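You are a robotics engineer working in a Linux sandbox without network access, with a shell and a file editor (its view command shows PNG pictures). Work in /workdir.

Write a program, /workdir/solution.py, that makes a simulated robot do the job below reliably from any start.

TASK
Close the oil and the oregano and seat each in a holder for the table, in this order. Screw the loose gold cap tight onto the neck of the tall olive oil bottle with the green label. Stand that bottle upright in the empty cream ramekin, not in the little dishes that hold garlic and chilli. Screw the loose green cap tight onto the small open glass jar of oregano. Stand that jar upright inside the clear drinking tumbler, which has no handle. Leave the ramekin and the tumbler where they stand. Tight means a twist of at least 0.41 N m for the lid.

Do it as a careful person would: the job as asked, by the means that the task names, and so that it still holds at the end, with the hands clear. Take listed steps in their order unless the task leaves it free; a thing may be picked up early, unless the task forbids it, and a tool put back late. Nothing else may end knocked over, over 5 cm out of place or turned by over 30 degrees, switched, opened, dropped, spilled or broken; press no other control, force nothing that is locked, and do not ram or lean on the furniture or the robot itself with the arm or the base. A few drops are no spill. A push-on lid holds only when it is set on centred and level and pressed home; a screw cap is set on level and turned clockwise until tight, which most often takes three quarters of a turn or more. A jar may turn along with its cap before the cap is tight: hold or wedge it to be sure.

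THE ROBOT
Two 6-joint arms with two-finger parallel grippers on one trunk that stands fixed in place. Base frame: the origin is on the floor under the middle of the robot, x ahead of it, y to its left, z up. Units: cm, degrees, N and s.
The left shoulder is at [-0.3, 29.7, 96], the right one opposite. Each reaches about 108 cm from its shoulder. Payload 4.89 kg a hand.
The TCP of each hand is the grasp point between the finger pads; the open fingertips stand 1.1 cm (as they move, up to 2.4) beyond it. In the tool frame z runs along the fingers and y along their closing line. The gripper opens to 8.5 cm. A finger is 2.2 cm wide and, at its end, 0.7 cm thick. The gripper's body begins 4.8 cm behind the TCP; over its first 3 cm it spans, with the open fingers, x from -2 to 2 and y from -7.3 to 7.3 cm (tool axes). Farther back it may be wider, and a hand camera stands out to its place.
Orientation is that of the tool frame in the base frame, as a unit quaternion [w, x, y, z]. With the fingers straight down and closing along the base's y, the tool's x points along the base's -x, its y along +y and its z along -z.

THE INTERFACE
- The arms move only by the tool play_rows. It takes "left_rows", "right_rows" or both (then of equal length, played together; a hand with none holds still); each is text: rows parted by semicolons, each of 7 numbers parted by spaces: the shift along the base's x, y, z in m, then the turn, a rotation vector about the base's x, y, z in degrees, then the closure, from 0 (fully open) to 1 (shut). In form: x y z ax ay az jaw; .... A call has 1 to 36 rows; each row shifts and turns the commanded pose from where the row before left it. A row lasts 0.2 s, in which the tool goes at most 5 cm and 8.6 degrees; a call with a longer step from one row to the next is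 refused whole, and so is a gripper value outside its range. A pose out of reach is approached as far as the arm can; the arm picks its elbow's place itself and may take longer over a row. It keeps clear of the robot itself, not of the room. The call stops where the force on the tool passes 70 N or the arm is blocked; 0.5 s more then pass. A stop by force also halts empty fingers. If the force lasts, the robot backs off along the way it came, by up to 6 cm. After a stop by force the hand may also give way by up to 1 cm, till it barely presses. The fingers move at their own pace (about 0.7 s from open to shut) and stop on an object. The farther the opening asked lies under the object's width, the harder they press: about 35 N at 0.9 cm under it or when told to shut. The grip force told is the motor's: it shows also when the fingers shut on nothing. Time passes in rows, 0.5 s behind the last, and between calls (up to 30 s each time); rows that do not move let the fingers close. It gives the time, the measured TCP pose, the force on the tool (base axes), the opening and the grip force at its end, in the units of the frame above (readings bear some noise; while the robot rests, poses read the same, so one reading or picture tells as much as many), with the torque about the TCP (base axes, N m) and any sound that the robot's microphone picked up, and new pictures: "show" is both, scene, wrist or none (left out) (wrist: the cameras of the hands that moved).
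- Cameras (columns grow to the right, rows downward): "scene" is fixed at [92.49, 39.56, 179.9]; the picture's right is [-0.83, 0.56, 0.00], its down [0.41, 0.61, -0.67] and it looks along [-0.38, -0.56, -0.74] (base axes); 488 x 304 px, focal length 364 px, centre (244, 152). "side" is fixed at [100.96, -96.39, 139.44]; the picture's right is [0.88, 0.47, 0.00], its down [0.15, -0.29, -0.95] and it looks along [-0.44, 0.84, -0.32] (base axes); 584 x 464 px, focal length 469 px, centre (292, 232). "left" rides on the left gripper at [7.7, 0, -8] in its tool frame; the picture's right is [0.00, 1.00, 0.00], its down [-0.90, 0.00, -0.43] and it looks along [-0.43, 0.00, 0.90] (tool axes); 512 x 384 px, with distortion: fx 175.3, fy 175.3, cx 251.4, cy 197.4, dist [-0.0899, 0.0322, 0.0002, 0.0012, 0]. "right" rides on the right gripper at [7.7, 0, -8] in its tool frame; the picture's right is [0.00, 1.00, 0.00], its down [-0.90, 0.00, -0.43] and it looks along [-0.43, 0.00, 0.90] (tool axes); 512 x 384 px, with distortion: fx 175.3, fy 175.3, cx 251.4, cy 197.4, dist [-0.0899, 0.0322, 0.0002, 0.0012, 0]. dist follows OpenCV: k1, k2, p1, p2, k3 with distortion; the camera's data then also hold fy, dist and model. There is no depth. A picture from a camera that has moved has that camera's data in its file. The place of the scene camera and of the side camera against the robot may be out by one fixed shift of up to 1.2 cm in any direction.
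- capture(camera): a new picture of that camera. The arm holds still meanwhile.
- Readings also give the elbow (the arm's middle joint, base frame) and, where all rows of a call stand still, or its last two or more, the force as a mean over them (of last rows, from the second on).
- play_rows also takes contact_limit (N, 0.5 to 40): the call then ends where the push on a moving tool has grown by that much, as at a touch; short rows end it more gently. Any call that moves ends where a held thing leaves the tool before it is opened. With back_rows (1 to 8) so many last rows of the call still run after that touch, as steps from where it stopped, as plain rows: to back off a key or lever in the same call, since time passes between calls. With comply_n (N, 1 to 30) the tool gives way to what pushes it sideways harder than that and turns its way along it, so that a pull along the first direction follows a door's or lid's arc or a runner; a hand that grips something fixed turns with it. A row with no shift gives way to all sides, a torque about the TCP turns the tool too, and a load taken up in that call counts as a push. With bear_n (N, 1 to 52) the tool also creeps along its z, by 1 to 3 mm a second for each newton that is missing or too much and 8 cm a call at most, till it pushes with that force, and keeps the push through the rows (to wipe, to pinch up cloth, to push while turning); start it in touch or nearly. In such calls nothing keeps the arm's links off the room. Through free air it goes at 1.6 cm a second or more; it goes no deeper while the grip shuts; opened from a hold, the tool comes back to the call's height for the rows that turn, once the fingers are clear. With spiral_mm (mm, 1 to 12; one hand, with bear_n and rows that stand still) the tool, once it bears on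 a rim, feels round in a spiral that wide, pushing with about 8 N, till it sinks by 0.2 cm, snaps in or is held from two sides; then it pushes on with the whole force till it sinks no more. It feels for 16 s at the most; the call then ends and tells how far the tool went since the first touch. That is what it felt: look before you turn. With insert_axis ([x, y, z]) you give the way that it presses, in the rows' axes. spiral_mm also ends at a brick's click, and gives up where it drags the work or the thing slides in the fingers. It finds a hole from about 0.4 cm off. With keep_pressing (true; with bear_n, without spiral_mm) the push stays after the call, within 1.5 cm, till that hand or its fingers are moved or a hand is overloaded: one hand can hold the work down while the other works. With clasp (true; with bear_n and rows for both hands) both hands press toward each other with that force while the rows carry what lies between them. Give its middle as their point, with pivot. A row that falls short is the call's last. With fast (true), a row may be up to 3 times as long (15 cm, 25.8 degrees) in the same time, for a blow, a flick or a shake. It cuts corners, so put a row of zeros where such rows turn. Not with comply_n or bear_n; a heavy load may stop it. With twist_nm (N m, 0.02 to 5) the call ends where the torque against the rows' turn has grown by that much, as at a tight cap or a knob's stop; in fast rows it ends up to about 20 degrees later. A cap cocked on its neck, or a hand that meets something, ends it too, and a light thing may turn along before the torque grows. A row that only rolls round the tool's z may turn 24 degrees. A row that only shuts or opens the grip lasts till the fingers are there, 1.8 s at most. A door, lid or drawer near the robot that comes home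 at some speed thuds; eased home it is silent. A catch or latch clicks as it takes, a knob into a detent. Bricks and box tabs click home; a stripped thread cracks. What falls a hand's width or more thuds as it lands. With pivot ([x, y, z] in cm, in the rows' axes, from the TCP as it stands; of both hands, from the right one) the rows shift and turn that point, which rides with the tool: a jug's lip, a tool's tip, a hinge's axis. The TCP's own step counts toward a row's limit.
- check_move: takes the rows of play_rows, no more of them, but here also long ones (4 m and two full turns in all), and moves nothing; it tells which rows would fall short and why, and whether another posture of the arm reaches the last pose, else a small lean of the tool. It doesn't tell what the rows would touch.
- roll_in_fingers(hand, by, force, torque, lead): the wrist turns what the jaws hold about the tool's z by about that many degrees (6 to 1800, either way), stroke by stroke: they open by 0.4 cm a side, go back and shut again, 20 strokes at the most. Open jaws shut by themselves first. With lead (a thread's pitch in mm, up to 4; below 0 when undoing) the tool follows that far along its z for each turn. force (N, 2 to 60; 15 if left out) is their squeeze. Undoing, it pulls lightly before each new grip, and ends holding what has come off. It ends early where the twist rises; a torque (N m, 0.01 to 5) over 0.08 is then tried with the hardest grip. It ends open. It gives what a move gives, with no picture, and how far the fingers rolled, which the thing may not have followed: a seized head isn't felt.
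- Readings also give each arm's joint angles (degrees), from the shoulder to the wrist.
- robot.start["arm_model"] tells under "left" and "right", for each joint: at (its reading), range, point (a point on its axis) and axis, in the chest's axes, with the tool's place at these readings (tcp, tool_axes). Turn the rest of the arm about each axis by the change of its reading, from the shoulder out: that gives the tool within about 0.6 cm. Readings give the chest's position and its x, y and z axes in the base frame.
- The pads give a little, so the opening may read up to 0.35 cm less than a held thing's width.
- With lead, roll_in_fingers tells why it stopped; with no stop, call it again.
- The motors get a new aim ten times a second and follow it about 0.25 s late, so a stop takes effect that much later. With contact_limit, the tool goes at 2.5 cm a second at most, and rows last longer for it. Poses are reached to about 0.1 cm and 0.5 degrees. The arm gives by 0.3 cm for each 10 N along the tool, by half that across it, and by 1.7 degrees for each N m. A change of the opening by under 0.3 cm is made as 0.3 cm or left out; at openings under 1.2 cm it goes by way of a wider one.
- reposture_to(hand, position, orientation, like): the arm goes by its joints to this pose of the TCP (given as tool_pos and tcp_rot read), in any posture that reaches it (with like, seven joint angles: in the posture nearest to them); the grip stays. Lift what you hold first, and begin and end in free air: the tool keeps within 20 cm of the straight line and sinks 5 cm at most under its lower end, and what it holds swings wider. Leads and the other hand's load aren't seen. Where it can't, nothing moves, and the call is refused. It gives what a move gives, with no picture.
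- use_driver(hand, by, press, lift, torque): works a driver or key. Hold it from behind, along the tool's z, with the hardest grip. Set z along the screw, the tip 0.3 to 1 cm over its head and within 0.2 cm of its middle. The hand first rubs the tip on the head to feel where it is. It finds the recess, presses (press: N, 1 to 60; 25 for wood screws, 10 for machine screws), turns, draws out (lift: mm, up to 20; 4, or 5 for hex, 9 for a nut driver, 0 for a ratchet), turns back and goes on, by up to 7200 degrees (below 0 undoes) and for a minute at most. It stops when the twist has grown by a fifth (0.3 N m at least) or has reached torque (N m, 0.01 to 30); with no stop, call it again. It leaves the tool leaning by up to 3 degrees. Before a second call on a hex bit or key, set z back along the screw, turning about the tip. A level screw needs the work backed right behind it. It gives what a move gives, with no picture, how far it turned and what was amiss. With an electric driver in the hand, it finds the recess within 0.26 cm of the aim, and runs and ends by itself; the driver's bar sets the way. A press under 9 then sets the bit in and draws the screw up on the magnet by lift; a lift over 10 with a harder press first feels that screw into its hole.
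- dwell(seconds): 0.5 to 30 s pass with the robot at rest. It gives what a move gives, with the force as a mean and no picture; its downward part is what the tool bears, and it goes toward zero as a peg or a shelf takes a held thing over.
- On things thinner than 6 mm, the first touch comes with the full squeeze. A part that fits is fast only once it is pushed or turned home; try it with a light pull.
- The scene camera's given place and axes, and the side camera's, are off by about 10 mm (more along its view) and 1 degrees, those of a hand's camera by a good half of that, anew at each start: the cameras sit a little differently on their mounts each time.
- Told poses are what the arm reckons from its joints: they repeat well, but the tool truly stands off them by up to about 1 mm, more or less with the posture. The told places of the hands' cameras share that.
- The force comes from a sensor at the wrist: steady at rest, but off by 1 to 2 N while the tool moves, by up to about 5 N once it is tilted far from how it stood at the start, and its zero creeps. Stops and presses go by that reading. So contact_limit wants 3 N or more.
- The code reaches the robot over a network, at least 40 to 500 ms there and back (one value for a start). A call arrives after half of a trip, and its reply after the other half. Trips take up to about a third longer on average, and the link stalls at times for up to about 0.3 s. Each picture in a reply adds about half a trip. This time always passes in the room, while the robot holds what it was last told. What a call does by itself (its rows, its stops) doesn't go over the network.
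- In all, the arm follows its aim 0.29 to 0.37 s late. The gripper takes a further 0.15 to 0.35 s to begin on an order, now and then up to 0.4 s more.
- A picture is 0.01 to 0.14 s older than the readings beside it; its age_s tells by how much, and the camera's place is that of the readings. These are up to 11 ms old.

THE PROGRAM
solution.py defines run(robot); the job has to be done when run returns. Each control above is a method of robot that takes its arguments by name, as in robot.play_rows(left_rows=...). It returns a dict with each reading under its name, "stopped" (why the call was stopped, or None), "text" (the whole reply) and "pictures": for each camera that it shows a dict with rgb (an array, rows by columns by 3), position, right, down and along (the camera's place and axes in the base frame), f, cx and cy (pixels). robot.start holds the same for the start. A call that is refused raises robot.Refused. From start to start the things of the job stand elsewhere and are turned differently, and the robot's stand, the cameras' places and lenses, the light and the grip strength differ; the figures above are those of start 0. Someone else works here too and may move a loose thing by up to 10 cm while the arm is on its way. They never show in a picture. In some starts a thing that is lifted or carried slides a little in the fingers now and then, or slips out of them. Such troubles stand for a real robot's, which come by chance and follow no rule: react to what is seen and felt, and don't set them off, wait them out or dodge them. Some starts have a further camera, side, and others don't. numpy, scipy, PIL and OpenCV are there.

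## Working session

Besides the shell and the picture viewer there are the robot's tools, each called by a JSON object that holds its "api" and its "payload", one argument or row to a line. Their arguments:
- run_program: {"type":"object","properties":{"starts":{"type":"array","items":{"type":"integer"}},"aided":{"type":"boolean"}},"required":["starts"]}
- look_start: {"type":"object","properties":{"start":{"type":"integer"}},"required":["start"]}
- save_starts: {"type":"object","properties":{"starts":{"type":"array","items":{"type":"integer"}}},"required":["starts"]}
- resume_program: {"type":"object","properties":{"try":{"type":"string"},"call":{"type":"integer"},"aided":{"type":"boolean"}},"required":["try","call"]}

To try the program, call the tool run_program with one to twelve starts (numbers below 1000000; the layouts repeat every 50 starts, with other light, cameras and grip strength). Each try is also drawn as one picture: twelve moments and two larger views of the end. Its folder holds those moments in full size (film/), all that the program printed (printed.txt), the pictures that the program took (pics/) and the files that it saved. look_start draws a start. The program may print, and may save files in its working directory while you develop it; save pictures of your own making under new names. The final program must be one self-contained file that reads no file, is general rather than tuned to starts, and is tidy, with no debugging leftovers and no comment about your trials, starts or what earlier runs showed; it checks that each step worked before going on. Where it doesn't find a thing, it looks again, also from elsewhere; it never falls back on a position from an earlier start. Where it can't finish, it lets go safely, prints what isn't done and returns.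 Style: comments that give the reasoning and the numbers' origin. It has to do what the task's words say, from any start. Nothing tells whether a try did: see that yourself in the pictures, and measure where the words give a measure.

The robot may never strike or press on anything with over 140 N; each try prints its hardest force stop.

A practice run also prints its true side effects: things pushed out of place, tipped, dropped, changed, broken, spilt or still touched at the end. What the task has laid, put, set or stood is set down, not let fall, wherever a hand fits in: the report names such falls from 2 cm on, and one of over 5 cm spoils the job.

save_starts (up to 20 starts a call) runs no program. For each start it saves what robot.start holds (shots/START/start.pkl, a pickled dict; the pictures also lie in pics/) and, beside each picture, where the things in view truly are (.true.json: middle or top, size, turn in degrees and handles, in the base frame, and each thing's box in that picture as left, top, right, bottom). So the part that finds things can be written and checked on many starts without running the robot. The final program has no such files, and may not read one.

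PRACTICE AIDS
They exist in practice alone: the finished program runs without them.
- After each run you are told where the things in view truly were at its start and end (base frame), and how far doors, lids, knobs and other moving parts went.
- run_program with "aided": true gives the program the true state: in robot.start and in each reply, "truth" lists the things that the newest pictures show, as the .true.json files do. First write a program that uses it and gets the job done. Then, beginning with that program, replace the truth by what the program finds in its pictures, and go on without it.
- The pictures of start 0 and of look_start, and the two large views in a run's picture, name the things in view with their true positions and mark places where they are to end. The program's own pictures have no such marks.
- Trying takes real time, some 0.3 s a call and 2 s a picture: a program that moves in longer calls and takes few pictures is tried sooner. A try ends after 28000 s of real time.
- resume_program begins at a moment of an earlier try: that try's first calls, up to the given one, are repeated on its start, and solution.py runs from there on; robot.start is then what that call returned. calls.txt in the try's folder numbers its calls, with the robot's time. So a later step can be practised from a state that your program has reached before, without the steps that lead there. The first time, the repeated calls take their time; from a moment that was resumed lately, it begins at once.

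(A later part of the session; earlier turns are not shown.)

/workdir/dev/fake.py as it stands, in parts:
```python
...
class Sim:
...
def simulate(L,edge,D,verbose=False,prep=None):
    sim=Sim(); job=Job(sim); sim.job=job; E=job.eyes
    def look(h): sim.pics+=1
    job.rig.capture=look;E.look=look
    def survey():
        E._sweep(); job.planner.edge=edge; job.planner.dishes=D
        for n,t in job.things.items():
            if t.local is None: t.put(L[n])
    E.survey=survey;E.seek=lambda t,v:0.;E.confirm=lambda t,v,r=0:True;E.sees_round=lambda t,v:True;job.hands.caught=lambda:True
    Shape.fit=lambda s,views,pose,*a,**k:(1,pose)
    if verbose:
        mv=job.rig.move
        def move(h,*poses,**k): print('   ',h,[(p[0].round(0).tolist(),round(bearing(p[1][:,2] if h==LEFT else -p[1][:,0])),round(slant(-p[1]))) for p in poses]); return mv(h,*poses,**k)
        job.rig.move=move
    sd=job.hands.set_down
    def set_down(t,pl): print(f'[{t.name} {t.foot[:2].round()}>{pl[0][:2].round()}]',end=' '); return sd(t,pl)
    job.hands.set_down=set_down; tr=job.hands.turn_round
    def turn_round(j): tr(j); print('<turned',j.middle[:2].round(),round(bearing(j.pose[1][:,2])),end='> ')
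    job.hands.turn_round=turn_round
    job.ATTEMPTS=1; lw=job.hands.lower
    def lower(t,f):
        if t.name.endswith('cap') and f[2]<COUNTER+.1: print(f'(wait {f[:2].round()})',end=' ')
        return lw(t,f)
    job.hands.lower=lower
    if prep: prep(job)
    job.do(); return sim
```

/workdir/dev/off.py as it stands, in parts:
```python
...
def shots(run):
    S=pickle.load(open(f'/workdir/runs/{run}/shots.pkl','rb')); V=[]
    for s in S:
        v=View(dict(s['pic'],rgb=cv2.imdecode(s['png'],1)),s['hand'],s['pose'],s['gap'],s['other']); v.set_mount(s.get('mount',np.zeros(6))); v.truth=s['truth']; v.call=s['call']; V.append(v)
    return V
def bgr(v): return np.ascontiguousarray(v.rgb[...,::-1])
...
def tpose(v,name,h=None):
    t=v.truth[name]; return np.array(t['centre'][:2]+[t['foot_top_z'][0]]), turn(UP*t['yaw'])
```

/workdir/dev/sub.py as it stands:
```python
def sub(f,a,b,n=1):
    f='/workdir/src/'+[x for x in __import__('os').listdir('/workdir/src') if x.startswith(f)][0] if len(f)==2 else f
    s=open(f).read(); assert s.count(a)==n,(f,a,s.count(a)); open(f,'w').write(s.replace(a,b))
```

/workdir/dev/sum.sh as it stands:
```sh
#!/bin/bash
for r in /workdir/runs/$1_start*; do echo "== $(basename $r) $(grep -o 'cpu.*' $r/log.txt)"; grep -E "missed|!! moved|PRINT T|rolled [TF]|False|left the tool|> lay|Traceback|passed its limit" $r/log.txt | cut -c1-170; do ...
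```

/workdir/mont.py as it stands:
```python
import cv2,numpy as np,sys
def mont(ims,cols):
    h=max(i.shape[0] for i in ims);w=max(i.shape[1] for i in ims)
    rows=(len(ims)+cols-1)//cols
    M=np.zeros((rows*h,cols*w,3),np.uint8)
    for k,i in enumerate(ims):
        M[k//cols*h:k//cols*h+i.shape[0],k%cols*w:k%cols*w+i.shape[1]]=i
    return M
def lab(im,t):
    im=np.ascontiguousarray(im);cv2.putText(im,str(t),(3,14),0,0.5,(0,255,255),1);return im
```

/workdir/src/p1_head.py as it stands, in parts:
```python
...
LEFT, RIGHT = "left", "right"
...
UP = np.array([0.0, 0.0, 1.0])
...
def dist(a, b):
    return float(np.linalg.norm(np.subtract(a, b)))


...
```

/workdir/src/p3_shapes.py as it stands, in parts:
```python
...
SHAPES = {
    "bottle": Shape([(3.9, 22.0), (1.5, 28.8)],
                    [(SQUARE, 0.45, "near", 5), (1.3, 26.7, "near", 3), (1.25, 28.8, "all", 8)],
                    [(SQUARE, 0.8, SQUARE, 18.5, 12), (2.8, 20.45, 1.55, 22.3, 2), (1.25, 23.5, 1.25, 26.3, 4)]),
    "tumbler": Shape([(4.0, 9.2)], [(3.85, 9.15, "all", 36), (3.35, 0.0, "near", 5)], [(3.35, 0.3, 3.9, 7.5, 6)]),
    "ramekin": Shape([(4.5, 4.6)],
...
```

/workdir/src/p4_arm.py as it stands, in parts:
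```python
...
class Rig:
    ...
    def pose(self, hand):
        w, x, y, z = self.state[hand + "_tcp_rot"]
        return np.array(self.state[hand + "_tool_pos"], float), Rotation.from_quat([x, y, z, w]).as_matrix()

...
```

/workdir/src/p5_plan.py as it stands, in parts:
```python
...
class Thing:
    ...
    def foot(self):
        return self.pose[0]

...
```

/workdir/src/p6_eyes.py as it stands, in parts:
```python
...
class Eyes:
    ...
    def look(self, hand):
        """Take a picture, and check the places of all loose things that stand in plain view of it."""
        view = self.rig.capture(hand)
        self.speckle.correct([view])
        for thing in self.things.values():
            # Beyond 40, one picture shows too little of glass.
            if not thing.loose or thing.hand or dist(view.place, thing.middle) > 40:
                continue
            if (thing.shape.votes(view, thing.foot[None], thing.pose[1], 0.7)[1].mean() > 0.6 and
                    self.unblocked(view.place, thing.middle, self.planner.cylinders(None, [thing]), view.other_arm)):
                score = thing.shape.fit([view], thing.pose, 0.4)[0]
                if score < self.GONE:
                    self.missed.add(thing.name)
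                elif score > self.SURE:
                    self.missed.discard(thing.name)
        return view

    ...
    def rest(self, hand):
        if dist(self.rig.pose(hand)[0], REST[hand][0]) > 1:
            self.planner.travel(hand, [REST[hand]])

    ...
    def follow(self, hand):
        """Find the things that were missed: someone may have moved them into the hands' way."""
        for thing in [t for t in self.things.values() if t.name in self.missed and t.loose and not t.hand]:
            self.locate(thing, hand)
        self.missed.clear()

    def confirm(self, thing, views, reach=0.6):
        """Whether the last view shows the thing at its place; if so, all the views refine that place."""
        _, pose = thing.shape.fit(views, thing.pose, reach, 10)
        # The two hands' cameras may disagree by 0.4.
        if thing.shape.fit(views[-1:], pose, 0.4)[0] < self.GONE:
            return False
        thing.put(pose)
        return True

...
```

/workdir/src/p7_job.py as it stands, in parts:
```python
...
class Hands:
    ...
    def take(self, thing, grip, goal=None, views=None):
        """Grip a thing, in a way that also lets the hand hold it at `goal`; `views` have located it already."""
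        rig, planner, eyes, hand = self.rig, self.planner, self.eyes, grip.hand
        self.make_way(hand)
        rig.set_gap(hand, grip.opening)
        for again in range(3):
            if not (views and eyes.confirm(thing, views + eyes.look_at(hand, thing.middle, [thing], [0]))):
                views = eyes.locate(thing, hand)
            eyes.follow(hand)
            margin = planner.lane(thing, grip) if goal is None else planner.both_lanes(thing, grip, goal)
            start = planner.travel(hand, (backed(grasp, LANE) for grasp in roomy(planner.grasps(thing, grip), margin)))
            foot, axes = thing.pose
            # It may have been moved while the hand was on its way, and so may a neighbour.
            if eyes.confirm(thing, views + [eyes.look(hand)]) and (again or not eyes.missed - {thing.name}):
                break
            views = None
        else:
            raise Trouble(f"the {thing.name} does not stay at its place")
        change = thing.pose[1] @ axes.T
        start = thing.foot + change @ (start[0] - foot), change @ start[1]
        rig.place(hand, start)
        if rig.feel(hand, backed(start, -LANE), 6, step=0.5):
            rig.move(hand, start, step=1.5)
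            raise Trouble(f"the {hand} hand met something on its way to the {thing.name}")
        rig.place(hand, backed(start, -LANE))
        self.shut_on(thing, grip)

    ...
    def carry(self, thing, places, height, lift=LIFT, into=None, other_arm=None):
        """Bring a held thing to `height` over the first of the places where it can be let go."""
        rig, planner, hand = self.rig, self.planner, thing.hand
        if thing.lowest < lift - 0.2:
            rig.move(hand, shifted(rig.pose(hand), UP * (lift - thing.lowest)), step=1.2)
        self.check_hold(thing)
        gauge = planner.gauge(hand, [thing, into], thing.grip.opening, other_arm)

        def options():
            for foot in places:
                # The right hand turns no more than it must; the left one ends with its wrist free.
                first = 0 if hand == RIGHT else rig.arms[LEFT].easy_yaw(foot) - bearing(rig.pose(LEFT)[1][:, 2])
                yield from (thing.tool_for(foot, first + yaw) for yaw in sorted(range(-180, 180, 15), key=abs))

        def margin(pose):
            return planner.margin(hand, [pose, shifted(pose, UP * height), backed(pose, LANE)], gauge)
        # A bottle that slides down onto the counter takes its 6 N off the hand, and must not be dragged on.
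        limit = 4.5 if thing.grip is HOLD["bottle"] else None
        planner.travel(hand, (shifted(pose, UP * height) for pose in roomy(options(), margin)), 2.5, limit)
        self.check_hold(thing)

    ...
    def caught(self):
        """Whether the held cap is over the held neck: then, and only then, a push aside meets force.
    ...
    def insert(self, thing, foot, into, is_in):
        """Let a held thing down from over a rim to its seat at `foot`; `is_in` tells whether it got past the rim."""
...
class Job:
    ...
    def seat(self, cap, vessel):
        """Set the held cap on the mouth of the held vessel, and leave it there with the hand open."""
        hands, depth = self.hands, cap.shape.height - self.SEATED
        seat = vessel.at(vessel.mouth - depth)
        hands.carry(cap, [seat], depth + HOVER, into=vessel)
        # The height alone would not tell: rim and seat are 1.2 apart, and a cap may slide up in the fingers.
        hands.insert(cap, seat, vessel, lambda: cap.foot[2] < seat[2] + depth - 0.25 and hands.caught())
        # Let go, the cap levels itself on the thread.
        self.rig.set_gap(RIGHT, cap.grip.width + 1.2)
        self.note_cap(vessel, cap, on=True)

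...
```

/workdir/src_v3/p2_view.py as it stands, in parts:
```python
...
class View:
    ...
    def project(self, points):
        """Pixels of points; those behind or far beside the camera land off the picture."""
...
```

```bash
cd /workdir; dev/sum.sh 024 | grep -v rolled | cut -c1-150; grep -B22 -A8 "fallen off" runs/024_start56/log.txt | cut -c1-190; tail -3 runs/024_start56/log.txt
```

```text
== 024_start50 cpu 53 calls 213 pics 49
 107.5 !! moved BELIEF ramekin [64.62 12.34 91.4 ] -> [60.69 10.92 91.4 ] in look_at
 265.7 !! moved BELIEF ramekin [60.69 10.92 91.4 ] -> [64.65 19.88 91.4 ] in look_at
 265.7     missed {'ramekin'} [21] err [-0.15  7.38  0.  ] tilt 0.0/0
 328.8 !! moved BELIEF green cap [ 65.03 -15.24  91.4 ] -> [ 64.1  -19.38  91.4 ] in look_at
 328.8     missed {'green cap'} [31] err [-0.9  -4.38  0.  ] tilt 0.0/0
 475.8 !! moved BELIEF jar [ 72.44 -11.28  91.4 ] -> [71.5  -5.64 91.4 ] in look_at
 475.8     missed {'jar'} [40] err [-0.9   5.56  0.  ] tilt 0.0/0
== 024_start52 cpu 70 calls 235 pics 60
  57.0 !! moved BELIEF bottle [69.1  10.06 91.4 ] -> [75.08  7.4  91.4 ] in look_at
  57.0     missed {'bottle'} [14] err [ 5.98 -2.7   0.  ] tilt 0.0/0 yaw 0
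 139.8 !! moved BELIEF green cap [ 74.75 -15.24  91.4 ] -> [79.7  -6.81 91.4 ] in look_at
 139.8     missed {'green cap'} [21] err [4.7  8.19 0.  ] tilt 0.0/0
 221.7 !! moved BELIEF tumbler [ 76.98 -26.82  91.4 ] -> [ 80.81 -23.73  91.4 ] in look_at
 221.7     missed {'tumbler'} [29] err [3.81 3.07 0.  ] tilt 0.0/0
 439.0 !! moved BELIEF tumbler [ 76.91 -26.68  91.4 ] -> [ 78.21 -34.45  91.4 ] in look_at
 439.0     missed {'tumbler'} [41] err [ 1.21 -7.65  0.  ] tilt 0.0/0
== 024_start54 cpu 70 calls 232 pics 62
 125.4 !! moved BELIEF gold cap [68.05  9.9  91.4 ] -> [69.06  2.87 91.4 ] in look_at
 125.4     missed {'gold cap'} [18] err [ 1.06 -7.13  0.  ] tilt 0.0/0
 198.5 !! moved BELIEF bottle [ 75.72 -23.56  91.4 ] -> [ 84.14 -27.68  91.4 ] in take
 198.5     missed {'bottle'} [25] err [ 8.64 -4.38  0.  ] tilt 0.0/0 yaw 3
 198.5     confirm bottle [25] score 0.23 False [ 84.14 -27.68  91.4 ] err [ 8.64 -4.38  0.  ] tilt 0.0/0 yaw 3  
 361.5 !! moved BELIEF ramekin [72.7  26.14 91.4 ] -> [77.95 25.97 91.4 ] in look_at
 365.2     missed {'ramekin'} [35] err [ 5.15 -0.23  0.  ] tilt 0.0/0
 583.9 !! moved BELIEF tumbler [ 66.42 -16.8   91.4 ] -> [ 67.91 -25.34  91.4 ] in look_at
 583.9     missed {'tumbler'} [52] err [ 1.71 -8.64  0.  ] tilt 0.0/0
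== 024_start56 cpu 100 calls 519 pics 141
 193.8     caught False
 310.5 !! moved BELIEF bottle [78.83 28.84 91.4 ] -> [85.53 28.79 91.4 ] in look_at
 310.5     missed {'bottle'} [23] err [ 6.83 -0.11  0.  ] tilt 0.0/0 yaw 1
 367.4 !! moved BELIEF jar [ 67.45 -19.52  91.4 ] -> [ 71.38 -21.65  91.4 ] in look_at
 370.7     missed {'jar'} [32] err [ 3.88 -1.95  0.  ] tilt 0.0/0
 408.9 !! moved BELIEF jar [ 67.48 -19.68  91.4 ] -> [ 71.28 -22.24  91.4 ] in take
 408.9     missed {'jar'} [37] err [ 3.78 -2.54  0.  ] tilt 0.0/0
 432.4     caught False
 464.1 PRINT Trouble in screwing the green cap onto the jar: the green cap has fallen off.
 468.1 > lay jar (call 177)
 530.3 !! moved BELIEF jar [ 67.87 -18.74  91.4 ] -> [ 73.13 -10.88  91.4 ] in take
 530.3     missed {'jar'} [54] err [5.13 7.92 0.  ] tilt 0.0/0
 624.6 PRINT Trouble in screwing the green cap onto the jar: the green cap stopped on the rim of the jar.
 639.5 > lay jar (call 259)
 762.5 PRINT Trouble in screwing the green cap onto the jar: the green cap stopped on the rim of the jar.
 778.4 > lay jar (call 323)
 896.5 PRINT Trouble in screwing the green cap onto the jar: the green cap stopped on the rim of the jar.
 911.7 > lay jar (call 383)
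1037.6 PRINT Trouble in screwing the green cap onto the jar: the green cap stopped on the rim of the jar.
1052.1 > lay jar (call 449)
1177.9 PRINT Trouble in screwing the green cap onto the jar: the green cap stopped on the rim of the jar.
1206.4 > lay jar (call 515)
== 024_start58 cpu 108 calls 391 pics 114
  71.2 !! moved BELIEF gold cap [67.99 10.04 91.4 ] -> [65.73  1.53 91.4 ] in take
 134.2     missed {'gold cap'} [17] err [-2.27 -8.47  0.  ] tilt 0.0/0
 215.2 !! moved BELIEF bottle [ 75.76 -31.05  91.4 ] -> [ 74.95 -35.28  91.4 ] in take
 215.2     missed {'bottle'} [25] err [-0.85 -4.28  0.  ] tilt 0.0/0 yaw -2
 215.2     confirm bottle [25] score 0.02 False [ 74.95 -35.28  91.4 ] err [-0.85 -4.28  0.  ] tilt 0.0/0 yaw -2  
 336.4 > lay bottle (call 106)
 348.5 !! moved BELIEF tumbler [ 69.86 -19.68  91.4 ] -> [ 66.59 -23.23  91.4 ] in look_at
 348.5     missed {'tumbler'} [29] err [-3.11 -3.43  0.  ] tilt 0.0/0
 437.1 !! moved BELIEF ramekin [82.48 43.28 91.4 ] -> [78.05 42.15 91.4 ] in look_at
 437.1     missed {'ramekin'} [37] err [-4.55 -1.15  0.  ] tilt 0.0/0
 692.4   call 231 play_rows STOP stopped in row 11 (right hand): the held thing left the tool; the commanded pose is now the measured one
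 692.4 PRINT Trouble in standing the jar in the tumbler: the right hand was stopped: stopped in row 11 (right hand): the held thing left the tool; the
 742.5     missed {'jar'} [67] err [ 6.32 11.96  2.9 ] tilt 0.0/90
 818.4   call 286 play_rows STOP stopped in row 5 (right hand): the held thing left the tool; the commanded pose is now the measured one
 818.4 PRINT Trouble in standing the jar in the tumbler: the right hand was stopped: stopped in row 5 (right hand): the held thing left the tool; the 
 870.3     missed {'jar'} [91] err [-16.21   3.27   2.8 ] tilt 0.0/90
 945.6 > lay jar (call 342)
== 024_start61 cpu 57 calls 242 pics 60
 119.3 !! moved BELIEF green cap [69.83 -5.   91.4 ] -> [73.66 -7.07 91.4 ] in look_at
 119.3     missed {'green cap'} [17] err [ 3.66 -2.07  0.  ] tilt 0.0/0
 186.2 !! moved BELIEF green cap [69.82 -5.02 91.4 ] -> [79.55 -6.7  91.4 ] in take
 295.1   !! moved green cap [70.0, -5.0, 92.3] -> [66.6, 0.0, 92.3] tilt 0 calls 97 98
 363.9     missed {'green cap'} [32] err [12.95 -6.7   0.  ] tilt 0.0/0
 367.6 !! moved BELIEF jar [83.13 -1.8  91.4 ] -> [75.03 -2.51 91.4 ] in look_at
 367.6     missed {'jar'} [33] err [-8.27 -0.71  0.  ] tilt 0.0/0
 395.6 !! moved BELIEF green cap [66.49 -0.   91.4 ] -> [74.43  1.81 91.4 ] in look_at
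 395.6     missed {'green cap'} [40] err [7.83 1.81 0.  ] tilt 0.0/0
 408.9     missed {'jar'} [37] err [ 3.78 -2.54  0.  ] tilt 0.0/0
 408.9     confirm jar [37] score 0.29 True [ 71.7  -21.34  91.4 ] err [ 4.2  -1.64  0.  ] tilt 0.0/0  
 419.6     shut_on jar  [ 71.98 -20.75  91.4 ] err [ 3.88 -1.85  0.  ] tilt 0.0/0 gap 4.25 
 419.6 > seat green cap jar (call 157)
 424.5     carry green cap  [ 72.02 -20.79 103.28] err [-0.09  0.01 -0.02] tilt 0.3/1 gap 3.91 F [0.2, 0.1, 0.1] T [0.0, 0.03, 0.02]
 427.5     lower green cap 0.2100588820030822 [ 72.03 -20.79 100.51] err [-0.08  0.01  0.01] tilt 0.3/1 gap 3.91 F [0.0, -0.1, 1.0] T [-0.01, 0.02, 0.03]
 429.1        side force [0.4, 0.0, -0.1]
 430.6        side force [0.3, 0.2, 0.0]
 432.4        side force [0.1, 0.0, 0.2]
 432.4     caught False
 442.3   call 164 play_rows STOP stopped in row 3 (right hand): it sank and bears again, or is held from two sides; the commanded pose is now t
 442.3   call 164 play_rows ['the right tool went since the first touch: [0.51, 0.04, -2.6]']
 445.6        side force [5.1, -3.8, -0.5]
 447.1        side force [6.3, 1.1, -1.9]
 448.9        side force [4.4, -0.9, 3.1]
 448.9     caught True
 448.9     insert green cap  [ 72.19 -20.84  98.39] err [-0.11 -0.04 -0.01] tilt 0.4/1 gap 3.91 F [4.4, -0.9, 3.1] T [0.03, 0.06, -0.05]
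 450.6 > tighten green cap jar (call 169)
 459.6 > roll green cap 720 (call 174)
 462.8   call 175 roll_in_fingers STOP the jaws are shut, and hold nothing
 462.8   call 175 roll_in_fingers ['fingers rolled: 0.0', 'strokes: 0']
 462.8     rolled False 0.0
 464.1 PRINT Trouble in screwing the green cap onto the jar: the green cap has fallen off.
 464.1 > let_go (call 176)
 468.1 > lay jar (call 177)
 469.3   call 178 play_rows STOP stopped in row 3 (left hand): the force on the tool changed by as much as was asked; the commanded pose now li
 469.3 > release jar (call 178)
 478.4 > survey (call 181)
 508.1     candidates tumbler survey 0.73 0.73 [ 74.1 -38.8] | 0.31 0.31 [ 69.4 -60.6] err [-0.04  0.32  0.  ] tilt 0.0/0
 508.1     candidates jar survey 0.64 0.64 [ 67.9 -18.7] | 0.32 0.32 [ 61.7 -55.6] err [-0.11  0.12  0.  ] tilt 0.0/0
 508.1     candidates green cap survey 0.82 0.82 [ 78.1 -24.1] | 0.07 0.28 [90.9 21.4] err [-0.01  0.16  0.  ] tilt 0.0/180 (old)
1216.4 truth tumbler [74.1, -39.1, 96.0] 0 [91.4, 100.6]
1216.4 truth gold cap [74.1, 40.4, 120.3] 0 [119.3, 121.3]
1216.4 truth green cap [72.3, -11.2, 92.3] 180 [91.4, 93.2]
```

```bash
cd /workdir; python3 - <<'EOF'
exec(open('/workdir/dev/sub.py').read())
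sub('p6', '''    def confirm(self, thing, views, reach=0.6):
''', '''    def confirm(self, thing, views, reach=0.6, least=SURE):
''')
sub('p6', '[0] < self.GONE:\n            return False', '[0] < least:\n            return False')
sub('p6', '''            # Beyond 40, one picture shows too little of glass.
            if not thing.loose or thing.hand or dist(view.place, thing.middle) > 40:
''', '''            # Farther off, one picture shows too little; the jar's outline is the faintest.
            if not thing.loose or thing.hand or dist(view.place, thing.middle) > (40 if thing.name == "jar" else 60):
''')
sub('p7', '''            # It may have been moved while the hand was on its way, and so may a neighbour.
            if eyes.confirm(thing, views + [eyes.look(hand)]) and (again or not eyes.missed - {thing.name}):
                break
            views = None
''', '''            # It may have been moved while the hand was on its way, and so may a neighbour. Any doubt
            # sends the hand back; but one that arises twice at the same place is due to the view.
            last_look = eyes.look(hand)
            if eyes.confirm(thing, views + [last_look], least=eyes.GONE if again else eyes.SURE) and (again or not eyes.missed):
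                break
''')
sub('p7', '''        rig, planner, hand = self.rig, self.planner, thing.hand
        if thing.lowest < lift - 0.2:
''', '''        rig, planner, hand = self.rig, self.planner, thing.hand
        if hand == LEFT:
            # Its camera has only looked ahead: the right one checks what stands along the way.
            self.eyes.look(RIGHT)
            self.eyes.follow(RIGHT)
            self.eyes.rest(RIGHT)
        if thing.lowest < lift - 0.2:
''')
sub('p7', '''        hands.insert(cap, seat, vessel, lambda: cap.foot[2] < seat[2] + depth - 0.25 and hands.caught())
''', '''        hands.insert(cap, seat, vessel, lambda: -1.3 < cap.foot[2] - seat[2] < depth - 0.25 and hands.caught())
''')
EOF
grep -n "def let_go" -A16 src/p7_job.py; sed -i 's/E.confirm=lambda t,v,r=0:True/E.confirm=lambda t,v,r=0,least=0:True/' dev/fake.py
```

```text
205:    def let_go(self):
206-        """Set down whatever the hands hold, and take them clear."""
207-        for hand in (RIGHT, LEFT):
208-            thing = self.load(hand)
209-            # What is held high may be over a rim, and goes to a free place first.
210-            if thing and self.holds(thing) and thing.lowest > LIFT + 0.3 and not lies(thing.pose[1]):
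211-                with contextlib.suppress(Trouble):
212-                    self.set_down(thing, self.planner.spots(thing, thing.foot))
213-            if self.load(hand) and self.holds(thing):
214-                self.lay(thing)
215-            elif self.load(hand):
216-                thing.put((above(thing.foot, 0), np.eye(3)))
217-            self.eyes.rest(hand)
218-
219-
220-# ---------------------------------------------------------------- the job
221-
```

```bash
cd /workdir; grep -E "(candidates|confirm) green cap \[" runs/024_start56/log.txt | cut -c1-140 | head -8; cat > dev/t18.py <<'EOF'
exec(open('/workdir/dev/off.py').read())
V=shots(sys.argv[1]); n=sys.argv[2]; ks=[int(k) for k in sys.argv[3].split(',')]; sh=SHAPES[n]; ims=[]
for k in ks:
    v=V[k]; pose=tpose(v,n); c=v.project(pose[0]+UP*sh.height/2)
    ims.append(cv2.warpAffine(bgr(v),np.array([[5,0,(25-c[0])*5],[0,5,(25-c[1])*5]],float),(250,250),flags=cv2.INTER_CUBIC))
cv2.imwrite('/workdir/v/a.png',np.hstack(ims))
EOF
python3 dev/t18.py 024_start56 "green cap" 31,32,35,52,53,54
```

```text
 378.9     candidates green cap [33, 34] 0.90 0.90 [70.  -9.9] | -0.11 0.21 [62.  -3.9] err [-0.05  0.07  0.  ] tilt 0.0/0
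 381.5     confirm green cap [35] score 0.93 True [69.93 -9.94 91.4 ] err [-0.07  0.06  0.  ] tilt 0.0/0  
 527.6     candidates green cap [52, 53] 0.92 0.92 [ 78.1 -24.1] | 0.12 0.25 [ 68.4 -37.8] err [-0.02  0.15  0.  ] tilt 0.0/180
 530.3     confirm green cap [54] score 0.87 True [ 78.09 -24.16  91.4 ] err [-0.01  0.14  0.  ] tilt 0.0/180  
 536.2     candidates green cap [55, 56] 0.90 0.90 [ 78.1 -24.2] | 0.09 0.49 [ 68.  -18.9] err [-0.02  0.13  0.  ] tilt 0.0/180
 558.0     confirm green cap [62] score 0.86 True [ 78.09 -24.16  91.4 ] err [-0.01  0.14  0.  ] tilt 0.0/180  
 697.2     candidates green cap [79, 80] 0.89 0.89 [ 75.4 -21.8] | -0.02 0.31 [ 67.3 -13.9] err [-0.14  0.17  0.  ] tilt 0.0/180
 700.7     confirm green cap [81] score 0.84 True [ 75.35 -21.84  91.4 ] err [-0.15  0.16  0.  ] tilt 0.0/180  
```

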